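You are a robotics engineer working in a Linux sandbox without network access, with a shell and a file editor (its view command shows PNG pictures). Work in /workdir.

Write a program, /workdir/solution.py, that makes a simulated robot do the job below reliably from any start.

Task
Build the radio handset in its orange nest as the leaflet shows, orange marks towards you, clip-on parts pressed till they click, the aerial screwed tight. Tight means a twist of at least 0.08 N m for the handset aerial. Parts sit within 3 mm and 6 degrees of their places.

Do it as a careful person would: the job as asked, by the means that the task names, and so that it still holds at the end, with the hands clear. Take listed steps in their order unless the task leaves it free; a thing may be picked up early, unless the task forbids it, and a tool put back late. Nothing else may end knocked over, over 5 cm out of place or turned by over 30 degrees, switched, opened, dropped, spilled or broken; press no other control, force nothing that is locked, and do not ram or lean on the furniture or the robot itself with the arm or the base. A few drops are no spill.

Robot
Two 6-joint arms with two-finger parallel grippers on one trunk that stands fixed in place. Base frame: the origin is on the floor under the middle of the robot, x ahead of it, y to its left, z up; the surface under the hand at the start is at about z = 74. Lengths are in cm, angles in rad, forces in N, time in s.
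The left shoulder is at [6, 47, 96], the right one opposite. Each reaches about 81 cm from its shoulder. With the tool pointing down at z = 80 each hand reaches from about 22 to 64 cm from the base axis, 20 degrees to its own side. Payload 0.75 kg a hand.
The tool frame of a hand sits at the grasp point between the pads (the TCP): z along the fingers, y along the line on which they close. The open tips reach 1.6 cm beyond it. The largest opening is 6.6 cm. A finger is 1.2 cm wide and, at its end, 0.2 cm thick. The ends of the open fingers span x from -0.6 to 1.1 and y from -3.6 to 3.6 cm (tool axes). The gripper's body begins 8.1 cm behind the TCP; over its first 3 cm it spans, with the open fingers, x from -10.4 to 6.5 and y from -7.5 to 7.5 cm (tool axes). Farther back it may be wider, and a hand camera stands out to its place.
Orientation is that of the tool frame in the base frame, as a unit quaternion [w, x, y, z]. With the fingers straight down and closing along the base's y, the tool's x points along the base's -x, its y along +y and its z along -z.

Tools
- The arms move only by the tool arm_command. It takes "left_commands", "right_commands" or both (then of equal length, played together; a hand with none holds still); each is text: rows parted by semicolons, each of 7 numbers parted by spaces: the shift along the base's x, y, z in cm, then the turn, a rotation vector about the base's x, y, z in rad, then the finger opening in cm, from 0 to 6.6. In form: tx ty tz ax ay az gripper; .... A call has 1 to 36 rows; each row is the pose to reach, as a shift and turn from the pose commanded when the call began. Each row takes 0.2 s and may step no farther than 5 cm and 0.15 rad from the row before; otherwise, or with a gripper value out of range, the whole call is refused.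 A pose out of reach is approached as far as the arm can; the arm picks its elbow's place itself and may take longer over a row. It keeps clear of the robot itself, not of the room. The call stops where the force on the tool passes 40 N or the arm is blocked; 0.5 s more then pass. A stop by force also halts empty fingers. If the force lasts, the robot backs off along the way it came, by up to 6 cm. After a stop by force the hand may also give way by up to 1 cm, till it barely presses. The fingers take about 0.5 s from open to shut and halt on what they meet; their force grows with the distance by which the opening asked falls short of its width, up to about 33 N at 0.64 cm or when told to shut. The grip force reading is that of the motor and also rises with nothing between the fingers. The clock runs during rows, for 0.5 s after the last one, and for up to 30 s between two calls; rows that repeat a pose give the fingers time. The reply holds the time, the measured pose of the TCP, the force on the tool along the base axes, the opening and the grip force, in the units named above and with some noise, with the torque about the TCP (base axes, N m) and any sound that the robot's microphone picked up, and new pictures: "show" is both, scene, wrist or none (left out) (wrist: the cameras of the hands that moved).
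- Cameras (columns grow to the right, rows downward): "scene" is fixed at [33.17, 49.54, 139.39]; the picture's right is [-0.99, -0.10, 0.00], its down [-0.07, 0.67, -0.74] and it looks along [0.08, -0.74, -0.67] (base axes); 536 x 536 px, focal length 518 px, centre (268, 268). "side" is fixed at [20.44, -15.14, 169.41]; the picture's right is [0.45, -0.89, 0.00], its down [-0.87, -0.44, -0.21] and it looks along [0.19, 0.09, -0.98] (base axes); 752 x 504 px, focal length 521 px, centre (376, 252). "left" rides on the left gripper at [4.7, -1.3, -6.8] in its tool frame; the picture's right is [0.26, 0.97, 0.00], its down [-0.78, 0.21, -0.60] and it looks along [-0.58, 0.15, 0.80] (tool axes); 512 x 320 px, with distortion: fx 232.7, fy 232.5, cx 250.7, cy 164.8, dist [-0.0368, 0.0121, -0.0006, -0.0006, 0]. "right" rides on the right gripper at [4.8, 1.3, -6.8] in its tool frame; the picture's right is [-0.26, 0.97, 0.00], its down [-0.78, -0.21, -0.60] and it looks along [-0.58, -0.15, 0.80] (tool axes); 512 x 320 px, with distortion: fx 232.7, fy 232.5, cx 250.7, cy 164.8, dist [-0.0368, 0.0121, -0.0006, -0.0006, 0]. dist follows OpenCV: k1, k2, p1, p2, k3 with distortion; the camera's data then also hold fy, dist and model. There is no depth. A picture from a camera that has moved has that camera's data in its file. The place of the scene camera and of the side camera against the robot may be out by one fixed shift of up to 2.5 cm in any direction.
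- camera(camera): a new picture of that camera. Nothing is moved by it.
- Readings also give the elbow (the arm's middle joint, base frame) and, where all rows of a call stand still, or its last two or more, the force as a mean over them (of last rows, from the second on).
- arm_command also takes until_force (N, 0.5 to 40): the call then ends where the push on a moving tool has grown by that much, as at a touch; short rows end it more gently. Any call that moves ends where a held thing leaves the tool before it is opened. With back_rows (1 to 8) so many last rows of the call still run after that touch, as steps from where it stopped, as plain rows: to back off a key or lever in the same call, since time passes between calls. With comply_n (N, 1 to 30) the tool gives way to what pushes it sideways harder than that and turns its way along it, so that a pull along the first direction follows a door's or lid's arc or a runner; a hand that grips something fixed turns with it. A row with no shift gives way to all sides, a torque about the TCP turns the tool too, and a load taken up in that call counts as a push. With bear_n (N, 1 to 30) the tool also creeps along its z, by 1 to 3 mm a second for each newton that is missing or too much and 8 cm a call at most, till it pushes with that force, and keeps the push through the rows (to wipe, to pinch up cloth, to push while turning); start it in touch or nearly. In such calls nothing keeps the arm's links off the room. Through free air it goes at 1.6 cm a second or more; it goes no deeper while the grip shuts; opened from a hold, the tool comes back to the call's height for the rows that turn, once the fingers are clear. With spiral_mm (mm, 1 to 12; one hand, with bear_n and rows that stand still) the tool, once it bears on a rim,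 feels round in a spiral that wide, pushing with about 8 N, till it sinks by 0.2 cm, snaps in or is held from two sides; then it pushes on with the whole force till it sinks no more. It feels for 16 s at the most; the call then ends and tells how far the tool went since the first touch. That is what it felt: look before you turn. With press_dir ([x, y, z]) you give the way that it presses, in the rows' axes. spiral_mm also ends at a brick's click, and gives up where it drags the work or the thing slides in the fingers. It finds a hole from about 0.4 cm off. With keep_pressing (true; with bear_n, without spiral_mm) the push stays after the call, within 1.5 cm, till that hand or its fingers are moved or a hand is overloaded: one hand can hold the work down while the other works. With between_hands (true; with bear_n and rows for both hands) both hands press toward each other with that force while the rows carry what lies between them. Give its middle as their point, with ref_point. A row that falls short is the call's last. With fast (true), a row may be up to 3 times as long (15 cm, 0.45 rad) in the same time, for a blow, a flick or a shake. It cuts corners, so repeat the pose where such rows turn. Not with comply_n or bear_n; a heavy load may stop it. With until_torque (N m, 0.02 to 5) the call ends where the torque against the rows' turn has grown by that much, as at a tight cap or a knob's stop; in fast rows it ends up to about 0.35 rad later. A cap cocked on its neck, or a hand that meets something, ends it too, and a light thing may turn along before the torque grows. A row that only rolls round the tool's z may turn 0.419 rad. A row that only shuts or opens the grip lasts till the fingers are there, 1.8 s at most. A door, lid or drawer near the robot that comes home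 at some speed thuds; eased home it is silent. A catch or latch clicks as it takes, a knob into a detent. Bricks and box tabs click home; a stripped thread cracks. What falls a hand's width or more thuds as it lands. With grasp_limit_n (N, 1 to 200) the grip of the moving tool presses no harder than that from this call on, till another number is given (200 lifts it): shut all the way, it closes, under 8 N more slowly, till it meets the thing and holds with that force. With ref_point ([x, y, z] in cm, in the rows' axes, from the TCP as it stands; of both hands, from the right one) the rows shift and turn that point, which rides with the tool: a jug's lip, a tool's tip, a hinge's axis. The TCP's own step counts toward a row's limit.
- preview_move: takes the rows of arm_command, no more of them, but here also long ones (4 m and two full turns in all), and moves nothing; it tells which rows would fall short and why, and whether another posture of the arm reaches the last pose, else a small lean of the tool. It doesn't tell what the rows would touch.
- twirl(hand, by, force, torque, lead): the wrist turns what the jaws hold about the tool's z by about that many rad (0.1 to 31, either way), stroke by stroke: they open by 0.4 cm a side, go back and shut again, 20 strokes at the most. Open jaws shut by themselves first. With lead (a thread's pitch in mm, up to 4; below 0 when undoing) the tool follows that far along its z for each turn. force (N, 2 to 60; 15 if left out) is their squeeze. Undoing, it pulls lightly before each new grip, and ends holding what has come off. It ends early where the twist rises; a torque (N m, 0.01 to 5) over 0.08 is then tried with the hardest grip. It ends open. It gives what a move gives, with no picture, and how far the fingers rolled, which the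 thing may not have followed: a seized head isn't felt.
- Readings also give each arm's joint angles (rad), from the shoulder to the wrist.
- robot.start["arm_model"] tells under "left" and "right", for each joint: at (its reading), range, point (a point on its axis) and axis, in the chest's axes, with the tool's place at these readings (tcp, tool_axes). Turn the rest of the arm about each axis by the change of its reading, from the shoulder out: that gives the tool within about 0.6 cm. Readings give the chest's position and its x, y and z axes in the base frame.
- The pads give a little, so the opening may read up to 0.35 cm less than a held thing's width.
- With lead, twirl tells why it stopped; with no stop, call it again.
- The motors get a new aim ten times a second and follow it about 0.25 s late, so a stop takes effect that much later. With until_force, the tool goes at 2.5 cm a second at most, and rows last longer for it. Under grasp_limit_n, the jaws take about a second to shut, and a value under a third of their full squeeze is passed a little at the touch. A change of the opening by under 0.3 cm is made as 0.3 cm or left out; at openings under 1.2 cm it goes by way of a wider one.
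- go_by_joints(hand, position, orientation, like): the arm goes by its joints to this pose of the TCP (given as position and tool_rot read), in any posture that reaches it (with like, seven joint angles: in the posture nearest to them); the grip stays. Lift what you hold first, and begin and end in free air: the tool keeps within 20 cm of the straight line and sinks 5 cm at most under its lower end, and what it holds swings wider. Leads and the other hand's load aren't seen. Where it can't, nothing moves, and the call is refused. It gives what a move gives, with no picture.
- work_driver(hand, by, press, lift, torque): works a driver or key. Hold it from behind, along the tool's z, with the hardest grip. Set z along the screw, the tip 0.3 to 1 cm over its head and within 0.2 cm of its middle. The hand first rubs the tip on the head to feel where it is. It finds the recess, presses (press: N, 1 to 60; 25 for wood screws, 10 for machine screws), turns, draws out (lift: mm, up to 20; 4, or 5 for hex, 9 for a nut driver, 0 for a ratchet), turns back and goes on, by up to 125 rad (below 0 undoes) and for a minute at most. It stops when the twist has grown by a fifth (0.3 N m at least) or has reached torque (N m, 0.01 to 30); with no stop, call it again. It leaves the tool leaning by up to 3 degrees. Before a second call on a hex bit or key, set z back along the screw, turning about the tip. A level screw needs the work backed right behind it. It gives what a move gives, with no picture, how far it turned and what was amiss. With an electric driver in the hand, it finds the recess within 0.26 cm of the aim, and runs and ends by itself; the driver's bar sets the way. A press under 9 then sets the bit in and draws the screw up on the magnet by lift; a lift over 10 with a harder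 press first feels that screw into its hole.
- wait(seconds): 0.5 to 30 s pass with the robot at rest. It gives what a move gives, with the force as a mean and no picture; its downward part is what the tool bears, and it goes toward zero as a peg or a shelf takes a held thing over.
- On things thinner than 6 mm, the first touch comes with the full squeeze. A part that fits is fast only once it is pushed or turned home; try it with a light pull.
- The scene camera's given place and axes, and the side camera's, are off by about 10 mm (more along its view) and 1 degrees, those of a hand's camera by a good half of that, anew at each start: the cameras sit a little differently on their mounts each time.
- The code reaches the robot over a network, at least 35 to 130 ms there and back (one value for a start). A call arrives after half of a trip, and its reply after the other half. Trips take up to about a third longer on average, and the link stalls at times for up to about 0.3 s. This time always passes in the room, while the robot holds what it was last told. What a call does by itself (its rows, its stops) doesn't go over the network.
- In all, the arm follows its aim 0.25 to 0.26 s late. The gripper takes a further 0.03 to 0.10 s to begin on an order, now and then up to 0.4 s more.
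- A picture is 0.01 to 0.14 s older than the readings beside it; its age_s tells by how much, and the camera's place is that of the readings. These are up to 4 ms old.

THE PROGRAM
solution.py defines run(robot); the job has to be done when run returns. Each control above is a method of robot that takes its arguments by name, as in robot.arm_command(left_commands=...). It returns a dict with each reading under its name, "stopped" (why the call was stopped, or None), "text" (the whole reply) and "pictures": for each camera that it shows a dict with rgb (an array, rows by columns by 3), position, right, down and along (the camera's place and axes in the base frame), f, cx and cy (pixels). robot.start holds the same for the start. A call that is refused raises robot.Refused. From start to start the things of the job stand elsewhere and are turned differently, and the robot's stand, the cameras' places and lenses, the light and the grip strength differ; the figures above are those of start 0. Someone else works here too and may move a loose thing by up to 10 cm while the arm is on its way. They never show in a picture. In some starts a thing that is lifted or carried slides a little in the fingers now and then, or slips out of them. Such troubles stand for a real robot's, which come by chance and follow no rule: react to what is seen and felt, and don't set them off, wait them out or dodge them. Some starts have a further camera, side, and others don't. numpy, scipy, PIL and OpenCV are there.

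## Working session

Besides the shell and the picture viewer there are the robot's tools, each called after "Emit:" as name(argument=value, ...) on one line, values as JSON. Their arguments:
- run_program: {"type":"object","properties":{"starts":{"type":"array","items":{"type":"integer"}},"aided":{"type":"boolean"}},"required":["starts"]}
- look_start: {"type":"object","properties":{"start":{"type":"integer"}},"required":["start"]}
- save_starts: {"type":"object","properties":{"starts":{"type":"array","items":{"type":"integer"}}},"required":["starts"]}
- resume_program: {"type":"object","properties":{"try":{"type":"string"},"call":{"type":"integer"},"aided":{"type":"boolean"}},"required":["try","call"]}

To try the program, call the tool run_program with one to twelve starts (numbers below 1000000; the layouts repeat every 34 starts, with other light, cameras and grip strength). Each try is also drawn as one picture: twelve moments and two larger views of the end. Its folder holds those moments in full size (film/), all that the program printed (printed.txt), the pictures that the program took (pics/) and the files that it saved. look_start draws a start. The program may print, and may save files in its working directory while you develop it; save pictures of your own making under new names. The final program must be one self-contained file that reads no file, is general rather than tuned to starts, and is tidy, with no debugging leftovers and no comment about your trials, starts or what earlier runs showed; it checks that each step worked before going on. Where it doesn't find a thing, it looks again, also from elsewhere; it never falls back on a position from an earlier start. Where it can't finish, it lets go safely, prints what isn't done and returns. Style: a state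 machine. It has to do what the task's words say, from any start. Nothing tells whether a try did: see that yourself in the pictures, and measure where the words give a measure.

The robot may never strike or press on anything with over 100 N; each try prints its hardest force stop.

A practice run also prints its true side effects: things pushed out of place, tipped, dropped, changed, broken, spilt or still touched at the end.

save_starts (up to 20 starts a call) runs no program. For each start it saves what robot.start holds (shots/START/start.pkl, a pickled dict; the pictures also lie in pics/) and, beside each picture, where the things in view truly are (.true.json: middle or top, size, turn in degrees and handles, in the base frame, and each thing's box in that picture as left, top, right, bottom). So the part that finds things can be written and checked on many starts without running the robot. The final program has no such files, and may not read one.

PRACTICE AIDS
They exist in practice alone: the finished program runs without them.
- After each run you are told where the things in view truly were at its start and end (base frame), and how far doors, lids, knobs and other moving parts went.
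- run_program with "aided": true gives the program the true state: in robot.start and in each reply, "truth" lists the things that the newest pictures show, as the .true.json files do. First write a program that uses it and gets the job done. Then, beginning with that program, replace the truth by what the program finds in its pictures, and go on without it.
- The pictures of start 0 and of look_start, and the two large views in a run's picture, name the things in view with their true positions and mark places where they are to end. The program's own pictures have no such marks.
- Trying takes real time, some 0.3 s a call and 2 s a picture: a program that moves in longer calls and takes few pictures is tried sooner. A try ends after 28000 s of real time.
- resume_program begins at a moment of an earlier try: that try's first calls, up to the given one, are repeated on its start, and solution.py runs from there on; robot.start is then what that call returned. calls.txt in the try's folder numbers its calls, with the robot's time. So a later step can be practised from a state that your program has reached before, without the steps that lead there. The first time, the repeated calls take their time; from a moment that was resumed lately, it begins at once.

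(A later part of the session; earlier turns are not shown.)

```bash
cd /workdir; ls; ls src dev; wc -l src/*.py dev/*.py; ps aux | grep python | head
```

```text
build.sh
dev
pics
runs
shots
solution.py
src
start0
tmp
dev:
__pycache__
a1.py
a2.py
a3.py
a4.py
base0.py
c1.py
c2.py
c3.py
c4.py
c5.py
common.py
eng0.py
f1.py
f2.py
f3.py
harness.py
k1.py
k2.py
kin.py
lay.py
leaf.py
lib.py
m1.py
m2.py
m3.pkl
m3.py
m4.pkl
m4.py
mont.py
nests.pkl
nests.py
nests2.py
off.py
p1.py
p2.py
p3.py
s1.py
show.py
t1.py
t2.py
truth.py
viz.py
z1.py
z2.py

src:
00_head.py
10_geom.py
20_parts.py
30_vision.py
35_hand.py
40_arm.py
45_belief.py
50_plan.py
55_motion.py
60_scene.py
70_work.py
    13 src/00_head.py
   206 src/10_geom.py
   191 src/20_parts.py
   238 src/30_vision.py
    45 src/35_hand.py
   145 src/40_arm.py
    96 src/45_belief.py
   218 src/50_plan.py
   140 src/55_motion.py
   197 src/60_scene.py
   147 src/70_work.py
    13 dev/a1.py
    11 dev/a2.py
     6 dev/a3.py
    13 dev/a4.py
    50 dev/base0.py
    14 dev/c1.py
    12 dev/c2.py
     8 dev/c3.py
    18 dev/c4.py
     8 dev/c5.py
    11 dev/common.py
    22 dev/eng0.py
    43 dev/f1.py
    55 dev/f2.py
    14 dev/f3.py
    79 dev/harness.py
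    21 dev/k1.py
    30 dev/k2.py
    19 dev/kin.py
     6 dev/lay.py
    18 dev/leaf.py
  1656 dev/lib.py
    38 dev/m1.py
    59 dev/m2.py
    88 dev/m3.py
    67 dev/m4.py
    15 dev/mont.py
    16 dev/nests.py
    22 dev/nests2.py
     8 dev/off.py
    36 dev/p1.py
    25 dev/p2.py
    35 dev/p3.py
    26 dev/s1.py
    16 dev/show.py
    49 dev/t1.py
    26 dev/t2.py
     6 dev/truth.py
    64 dev/viz.py
    11 dev/z1.py
    10 dev/z2.py
  4380 total
agent     3537  0.0  0.0   4320  2636 ?        S    11:23   0:00 grep python
```

```bash
cd /workdir; cat src/00_head.py src/10_geom.py src/20_parts.py
```

```text
"""Builds the radio handset in its nest. Lengths are in cm, angles in rad, forces in N."""

from dataclasses import dataclass, field
from functools import cached_property
from itertools import product

import cv2
import numpy as np
from scipy.spatial import ConvexHull
from scipy.spatial.transform import Rotation

PAINTS = ['plain', 'dark', 'light', 'orange', 'yellow', 'green', 'blue', 'red', 'screw']
PIXEL_ORIGIN = 0.5
# ---------------------------------------------------------------- geometry

X, Y, Z = np.eye(3)


def turn(vector):
    """Rotation matrix of a rotation vector."""
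    return cv2.Rodrigues(np.asarray(vector, float))[0]


def rotvec(matrix):
    return Rotation.from_matrix(matrix).as_rotvec()


def frame(rotation=np.eye(3), place=(0, 0, 0)):
    out = np.eye(4)
    out[:3, :3], out[:3, 3] = rotation, place
    return out


def shift(x=0.0, y=0.0, z=0.0):
    return frame(place=(x, y, z))


def inverse(pose):
    back = pose[:3, :3].T
    return frame(back, -back @ pose[:3, 3])


def apply(pose, points):
    return np.asarray(points, float) @ pose[:3, :3].T + pose[:3, 3]


def squared_up(matrix):
    u, _, v = np.linalg.svd(matrix)
    return u @ v


def unit(vector):
    return vector / (np.linalg.norm(vector, axis=-1, keepdims=True) + 1e-12)


def nudge(pose, step):
    """The pose after a turn and a shift, both in its own axes."""
    return pose @ frame(turn(step[:3]), step[3:])


def gap(pose, other):
    """The step that nudges pose to other."""
    between = inverse(pose) @ other
    return np.r_[rotvec(between[:3, :3]), between[:3, 3]]


def carried(local):
    """How a thing at this pose on a carrier is nudged as the carrier is."""
    back = local[:3, :3].T
    return np.block([[back, np.zeros((3, 3))], [back @ np.cross(np.eye(3), local[:3, 3]).T, back]])


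def angle_between(a, b):
    return float(np.arccos(np.clip(unit(a) @ unit(b), -1, 1)))


def aligning(a, b):
    """The least rotation that takes direction a to direction b."""
    return turn(unit(np.cross(a, b)) * angle_between(a, b))


def spun(pose, angle, about):
    """The pose after a turn about the upright line through a point."""
    rotation = turn(angle * Z)
    return frame(rotation, about - rotation @ about) @ pose


def heading(pose):
    return float(np.arctan2(pose[1, 0], pose[0, 0]))


def wrapped(angle):
    return (angle + np.pi) % (2 * np.pi) - np.pi


class Shape:
    """A rigid thing as convex solids, which hide, and as points on edges, which are matched."""

    SPACING = 0.16

    def __init__(self):
        self.solids, self.corners, self.rows, self.dots = [], [], [], []

    def edge(self, a, b, one, other, paint, crease=1.0):
        """An edge between faces with the normals one and other; crease 0 shows only as an outline."""
        a, b = np.asarray(a, float), np.asarray(b, float)
        count = max(1, int(round(np.linalg.norm(b - a) / self.SPACING)))
        for k in (np.arange(count) + 0.5) / count:
            self.rows.append(np.r_[a + k * (b - a), unit(b - a), one, other, crease, PAINTS.index(paint)])

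    def solid(self, corners):
        corners = np.asarray(corners, float)
        self.corners.append(corners)
        self.solids.append(np.unique(ConvexHull(corners).equations.round(6), axis=0))
        return self

    def box(self, xs, ys, zs, paint, crease=1.0, solid=True):
        spans = np.array([sorted(xs), sorted(ys), sorted(zs)], float)
        if solid:
            self.solid(list(product(*spans)))
        for along, i, j in product(range(3), (0, 1), (0, 1)) if paint else ():
            first, second = (along + 1) % 3, (along + 2) % 3
            a, b, one, other = np.zeros((4, 3))
            a[along], b[along] = spans[along]
            a[first] = b[first] = spans[first, i]
            a[second] = b[second] = spans[second, j]
            one[first], other[second] = 2 * i - 1, 2 * j - 1
            self.edge(a, b, one, other, paint, crease)
        return self

    def lathe(self, x, y, profile, paint, crease=1.0):
        """A convex turned solid about an upright axis; the profile lists (radius, height) from below."""
        profile = np.array(profile, float)
        sides = 32 if profile[:, 0].max() > 0.45 else 16
        around = np.arange(sides + 1) * 2 * np.pi / sides
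        spoke = np.c_[np.cos(around), np.sin(around), 0 * around]
        middle = unit(spoke[:-1] + spoke[1:])
        base = np.array([x, y, 0.0])
        self.solid([base + r * s + z * Z for r, z in profile for s in spoke[:-1:sides // 16]])
        slopes = [(0, -1), *unit(np.diff(profile, axis=0)[:, ::-1] * [1, -1]), (0, 1)]
        for k, (r, z) in enumerate(profile):
            below, above = slopes[k], slopes[k + 1]
            for s in range(sides):
                normal = above[0] * middle[s] + above[1] * Z
                self.rows.append(np.r_[base + r * middle[s] + z * Z, np.cross(Z, middle[s]),
                                       below[0] * middle[s] + below[1] * Z, normal, crease, PAINTS.index(paint)])
                if k + 1 < len(profile):
                    self.edge(base + r * spoke[s] + z * Z, base + profile[k + 1, 0] * spoke[s] + profile[k + 1, 1] * Z,
                              above[0] * middle[s - 1] + above[1] * Z, normal, paint, 0.0)
        return self

    def patch(self, outline, normal, paint):
        """A flat mark or the mouth of a hole."""
        outline = np.asarray(outline, float)
        for a, b in zip(outline, np.roll(outline, -1, axis=0)):
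            outward = unit(np.cross(b - a, normal))
            self.edge(a, b, normal, outward * np.sign(outward @ (a - outline.mean(axis=0))), paint, -1.0)
        return self

    def disc(self, x, y, z, radius, paint, normal=Z):
        around = np.linspace(0, 2 * np.pi, max(12, int(32 * radius)), endpoint=False)
        radius /= np.cos(np.pi / len(around))
        return self.patch(np.c_[x + radius * np.cos(around), y + radius * np.sin(around), z + 0 * around], normal, paint)

    def dot(self, paint, normal, *points):
        """Places on the surface that have this paint."""
        self.dots += [np.r_[point, normal, PAINTS.index(paint)] for point in points]
        return self

    def rim(self, x, y, half_x, half_y, thickness, zs, paint, crease=1.0):
        """Four walls round an opening of these half sizes."""
        for k in (-1, 1):
            self.box((x + k * half_x, x + k * (half_x + thickness)),
                     (y - half_y - thickness, y + half_y + thickness), zs, paint, crease)
            self.box((x - half_x, x + half_x), (y + k * half_y, y + k * (half_y + thickness)), zs, paint, crease)
        return self

    def add(self, other, pose=np.eye(4)):
        rows = np.array(other.rows).reshape(-1, 14)
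        rows[:, :12] = (rows[:, :12].reshape(-1, 3) @ pose[:3, :3].T).reshape(-1, 12)
        rows[:, :3] += pose[:3, 3]
        self.rows = [*self.rows, *rows]
        self.corners += [apply(pose, c) for c in other.corners]
        self.solids += [planes @ inverse(pose) for planes in other.solids]
        return self

    @cached_property
    def table(self):
        return np.array(self.rows).reshape(-1, 14)

    @cached_property
    def hull(self):
        corners = np.vstack(self.corners)
        return corners[ConvexHull(corners).vertices]

    @cached_property
    def centre(self):
        return (self.hull.min(axis=0) + self.hull.max(axis=0)) / 2

    def holds(self, points, grow=0.0):
        """Which of the points lie inside the solids, grown by so much."""
        inside = np.zeros(points.shape[:-1], bool)
        for corners, planes in zip(self.corners, self.solids):
            near = ((points > corners.min(axis=0) - grow) & (points < corners.max(axis=0) + grow)).all(axis=-1)
            inside[near] |= (points[near] @ planes[:, :3].T + planes[:, 3] < grow).all(axis=1)
        return inside

    def hides(self, eye, points, grow=-0.012):
        """Which of the points the solids, grown by so much, hide from the eye."""
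        if not self.solids:
            return np.zeros(len(points), bool)
        planes = np.vstack(self.solids).astype(np.float32)
        starts = np.cumsum([0] + [len(s) for s in self.solids[:-1]])
        height = (planes[:, :3] @ eye + planes[:, 3] - grow).astype(np.float32)[:, None]
        rate = planes[:, :3] @ (points - eye).T.astype(np.float32)
        crossing = -height / np.where(np.abs(rate) < 1e-9, np.float32(1e-9), rate)
        enter = np.maximum.reduceat(np.where(rate <= -1e-9, crossing, np.float32(0)), starts)
        leave = np.minimum.reduceat(np.where(rate > -1e-9, crossing, np.float32(1)), starts)
        return (enter < leave).any(axis=0)
# ---------------------------------------------------------------- the kit
# A part's own axes: x to the user's right, -y towards the user, z up from its underside.

NEST_TOP, CASE_FLOOR, CASE_TOP, BOARD_TOP, COVER_TOP, SHAFT_TOP = 0.4, 0.2, 1.15, 1.2, 3.2, 2.6
STICK_X, STUD, LENS_PIN, BUTTON_PIN, SOCKET = 4.2, (0, 1.5), (-1.3, -1.4), (1.1, -1.3), (0, 1.1)
UPRIGHT, ON_SIDE, ON_EDGE, UPSIDE_DOWN = np.eye(3), turn(np.pi / 2 * X), turn(np.pi / 2 * Y), turn(np.pi * X)
ROUND = 24


def nest_shape():
    shape = Shape().box((-9.2, 9.2), (-4.37, 4.37), (0, NEST_TOP), 'orange')
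    fence = (NEST_TOP, NEST_TOP + 0.3)
    for i in (-1, 1):
        shape.box((i * 7.1, i * 7.45), (-3.33, 3.33), fence, 'plain', 0.6)
        for j in (-1, 1):
            shape.box((i * 4.67, i * 7.1), (j * 2.96, j * 3.33), fence, 'plain', 0.6)
            shape.disc(i * 8.6, j * 3.71, NEST_TOP + 0.02, 0.27, 'screw')
    return shape.dot('orange', Z, *product((-8, 0, 8), (-2, 2), [NEST_TOP]))


def marked(shape, half, low, high):
    outline = [(-half, -2.91, low), (half, -2.91, low), (half, -2.91, high), (-half, -2.91, high)]
    return shape.patch(outline, -Y, 'orange').dot('orange', -Y, *product((-1, 0, 1), [-2.91], [(low + high) / 2]))


def case_shape():
    shape = Shape().box((-7, 7), (-2.9, 2.9), (0, CASE_FLOOR), None)
    shape.rim(0, 0, 6.75, 2.65, 0.25, (CASE_FLOOR, CASE_TOP), None)
    shape.box((-7, 7), (-2.9, 2.9), (0, CASE_TOP), 'dark', solid=False)
    shape.box((-6.75, 6.75), (-2.65, 2.65), (CASE_FLOOR, CASE_TOP), 'plain', solid=False)
    shape.rim(0, 0, 2.35, 1.38, 0.16, (CASE_FLOOR, CASE_FLOOR + 0.32), 'plain', 0.6)
    for k in (-1, 1):
        shape.box((k * 4.62, k * 6.75), (-2.65, 2.65), (CASE_FLOOR, 1.12), 'plain')
        shape.lathe(k * 5.72, 1.29, [(0.32, 1.12), (0.32, 1.45)], 'light')
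        shape.dot('light', Z, *product([k * 5.72], (1.2, 1.38), [1.45])).dot('dark', Z, (k * 5.72, -1.29, 1.12))
    shape.dot('dark', Z, (-3.5, 0, CASE_FLOOR), (3.5, 0, CASE_FLOOR)).dot('dark', Y, *product((-1, 0, 1), [2.9], [0.7]))
    return marked(shape, 1.9, 0.38, 1.08)


def battery_shape():
    shape = Shape().box((-2.4, 2.03), (-1.27, 1.27), (0.03, 1.67), 'orange', 0.5)
    terminals = Shape().lathe(-0.85, 0.62, [(0.35, 2.03), (0.35, 2.4)], 'plain').lathe(-0.85, -0.62, [(0.27, 2.03), (0.27, 2.4)], 'plain')
    shape.add(terminals, frame(ON_EDGE)).dot('orange', Z, *product((-2, 1.7), (-0.9, 0.9), [1.67]))
    return shape.dot('orange', -X, *product([-2.4], (-0.62, 0.62), [0.85])).dot('orange', -Z, (0, 0, 0.03)).dot(
        'orange', Y, (0, 1.27, 0.85)).dot('orange', -Y, (0, -1.27, 0.85))


def board_shape():
    top = BOARD_TOP
    shape = Shape().box((-6.4, 6.4), (-2.3, 2.3), (top - 0.13, top), 'green')
    for k, paint in ((-1, 'blue'), (1, 'yellow')):
        shape.rim(k * STICK_X, 0, 1.35, 1.35, 0.21, (top, top + 0.27), paint)
        shape.box((k * 4.84, k * 6.4), (-2.25, 2.25), (0, top - 0.13), 'plain')
        shape.dot(paint, Z, *product((k * STICK_X - 1.45, k * STICK_X + 1.45), (-1.45, 1.45), [top + 0.27]))
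    shape.rim(*SOCKET, 0.67, 0.42, 0.22, (top, top + 0.31), 'dark')
    shape.lathe(*BUTTON_PIN, [(0.3, top), (0.3, top + 0.28)], 'dark')
    return shape.dot('green', Z, *product((-STICK_X, -1.8, 1.8, STICK_X), (-0.5, 0.5), [top]))


def crystal_shape():
    return Shape().box((-0.65, 0.65), (-0.4, 0.4), (0, 1.4), 'plain')


def stick_shape(paint):
    shape = Shape().box((-1.3, 1.3), (-1.3, 1.3), (0, 1.25), paint, 0.6).lathe(0, 0, [(0.94, 1.25), (0.6, 1.87)], 'dark', 0.5)
    shape.lathe(0, 0, [(0.44, 1.87), (0.44, SHAFT_TOP)], 'plain', 0.5).lathe(0, 0, [(0.29, SHAFT_TOP), (0.29, 3.1)], 'plain', 0.5)
    for out in (X, Y, -X, -Y):
        shape.dot(paint, out, 1.3 * out + 0.6 * Z).dot('dark', unit(out + 0.5 * Z), 0.77 * out + 1.56 * Z)
    return shape.dot(paint, -Z, (0, 0, 0))


def cover_shape():
    top = COVER_TOP
    shape = Shape().box((-7, 7), (-2.9, 2.9), (0, top), 'plain')
    for x, y, radius in ((-STICK_X, 0, 1.075), (STICK_X, 0, 1.075), (*BUTTON_PIN, 0.7)):
        shape.disc(x, y, top, radius, 'dark').dot('dark', Z, (x, y, top))
    shape.lathe(*LENS_PIN, [(0.29, top), (0.29, top + 0.3)], 'dark').lathe(*STUD, [(0.23, top), (0.23, top + 0.8)], 'plain')
    shape.dot('light', Z, (-1.1, 1.3, top), (1.3, 1.4, top), (-6.2, 0, top), (6.2, 0, top))
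    return marked(shape, 1.6, 0.03, 0.65)


def knob_shape(profile, paint, bore):
    radius, height = profile[0][0], profile[-1][1]
    shape = Shape().lathe(0, 0, profile, paint, 0).disc(0, 0, 0, bore, 'dark', -Z)
    for out in (X, Y, -X, -Y):
        shape.dot(paint, out, radius * out + 0.4 * height * Z)
        shape.dot(paint, Z, 0.1 * out + height * Z).dot('dark', -Z, 0.1 * out)
    return shape


def aerial_shape():
    shape = Shape().lathe(0, 0, [(0.95, 0), (0.95, 1.95), (0.28, 2.62)], 'dark', 0)
    shape.lathe(0, 0, [(0.28, 2.62), (0.28, 8.14)], 'dark', 0).lathe(0, 0, [(0.37, 8.14), (0.37, 8.95)], 'dark', 0)
    for out in (X, Y, -X, -Y):
        shape.dot('dark', out, 0.95 * out + Z, 0.28 * out + 5 * Z, 0.37 * out + 8.5 * Z)
    return shape.dot('dark', Z, 8.95 * Z)


@dataclass
class Hold:
    """Two opposite faces to pinch: the axis that joins them, the box between them, and points to pinch at."""
    axis: int
    spans: tuple
    points: list
    cost: float = 0.0


class Body:
    """A rigid thing, with its pose on its carrier: the floor (None), the nest or a hand."""

    def __init__(self, name, shape):
        self.name, self.shape = name, shape
        self.carrier = self.local = None

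    @property
    def known(self):
        return self.local is not None

    @property
    def pose(self):
        return self.local if self.carrier is None else self.carrier.pose @ self.local

    @property
    def middle(self):
        return apply(self.pose, self.shape.centre)

    def correct(self, step):
        if self.known:
            self.local = nudge(self.local, step)

    def resting(self, rotation, place):
        """The pose with this rotation in which the thing stands on a point."""
        offset = rotation @ self.shape.centre
        offset[2] = (self.shape.hull @ rotation[2]).min()
        return frame(rotation, place - offset)


class Part(Body):
    """A part of the kit. It meets its host from entry above its seat on, and looks alike in so many turns."""

    def __init__(self, name, shape, host, seat, entry, symmetry, rests, holds):
        super().__init__(name, shape)
        self.host, self.seat, self.entry, self.symmetry, self.rests, self.holds = host, seat, entry, symmetry, rests, holds
        self.fitted = False


def kit():
    """The parts in the leaflet's order."""
    board = NEST_TOP + 1.12
    deck, cover = board + BOARD_TOP, NEST_TOP + CASE_TOP
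    roof = cover + COVER_TOP
    tumbling = (UPRIGHT, ON_SIDE, UPSIDE_DOWN)

    def along(xs, z):
        return [(x, 0, z) for x in xs]

    def round_hold(radius, low, high, cost=0.0, x=0.0, y=0.0):
        return Hold(1, ((x - 0.25, x + 0.25), (y - radius, y + radius), (low, high)),
                    [(x, y, z) for z in np.linspace(low, high, int((high - low) / 0.35) + 2)[1:-1]], cost)

    def stick(paint, x):
        return Part(f'{paint} stick', stick_shape(paint), 'board', shift(x, 0, deck), 0.3, 4, (ON_SIDE, UPRIGHT),
                    [Hold(1, ((-1.3, 1.3), (-1.3, 1.3), (0, 1.25)), along((0,), 0.6) + along((-0.5, 0, 0.5), 0.9))])

    def cap(paint, x):
        return Part(f'{paint} cap', knob_shape([(0.89, 0), (0.89, 1.15), (0.8, 1.36)], paint, 0.35), f'{paint} stick',
                    shift(x, 0, deck + SHAFT_TOP), 0.55, ROUND, tumbling, [round_hold(0.9, 0, 1.2)])

    return [
        Part('case', case_shape(), 'nest', shift(0, 0, NEST_TOP), 0.35, 1, (UPRIGHT,),
             [Hold(1, ((-7, 7), (-2.9, 2.9), (0, CASE_TOP)), along((-3, -1.5, 0, 1.5, 3), 0.6))]),
        Part('battery', battery_shape(), 'case', shift(0, 0, NEST_TOP + CASE_FLOOR), 0.35, 1, tumbling,
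             [Hold(1, ((-2.4, 2.0), (-1.3, 1.3), (0.1, 1.6)), along((-1, 0, 1), 0.9)),
              Hold(0, ((-2.4, 2.4), (-1.0, 1.0), (0.5, 1.2)), along((0,), 0.85), 3.0),
              Hold(2, ((-2.4, 2.0), (-1.2, 1.2), (0, 1.7)), along((0,), 0.85), 1.0)]),
        Part('board', board_shape(), 'case', shift(0, 0, board), 0.4, 1, (UPRIGHT,),
             [Hold(1, ((-6.4, 6.4), (-2.3, 2.3), (0.85, 1.4)), along((-3, -1.5, 0, 1.5, 3), 1.13))]),
        Part('button', knob_shape([(0.59, 0), (0.59, 2.15), (0.43, 2.48)], 'green', 0.38), 'board', shift(*BUTTON_PIN, deck),
             0.32, ROUND, (ON_SIDE, UPRIGHT, UPSIDE_DOWN), [round_hold(0.6, 0, 2.2)]),
        Part('crystal', crystal_shape(), 'board', shift(*SOCKET, deck), 0.35, 2, (ON_SIDE, UPRIGHT, ON_EDGE),
             [Hold(0, ((-0.65, 0.65), (-0.4, 0.4), (0, 1.4)), along((0,), 0.7) + along((0,), 1.0)),
              Hold(1, ((-0.65, 0.65), (-0.4, 0.4), (0, 1.4)), along((0,), 0.7) + along((0,), 1.0)),
              Hold(2, ((-0.65, 0.65), (-0.4, 0.4), (0, 1.4)), along((0,), 0.7))]),
        stick('blue', -STICK_X), stick('yellow', STICK_X),
        Part('cover', cover_shape(), 'board', shift(0, 0, cover), 1.2, 1, (UPRIGHT,),
             [Hold(1, ((-7, 7), (-2.9, 2.9), (0, COVER_TOP)), along((-5, -3, -1.5, 0, 1.5, 3, 5), 2.0))]),
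        Part('aerial', aerial_shape(), 'cover', shift(*STUD, roof), 0.85, ROUND, (UPRIGHT, ON_SIDE),
             [round_hold(0.95, 0, 1.95), round_hold(0.28, 3.2, 5.0, 3.0)]),
        Part('lens', knob_shape([(0.6, 0), (0.6, 0.8), (0.47, 1.13), (0.2, 1.33)], 'red', 0.35), 'cover', shift(*LENS_PIN, roof),
             0.32, ROUND, tumbling, [round_hold(0.6, 0, 1.0)]),
        cap('blue', -STICK_X), cap('yellow', STICK_X)]
```

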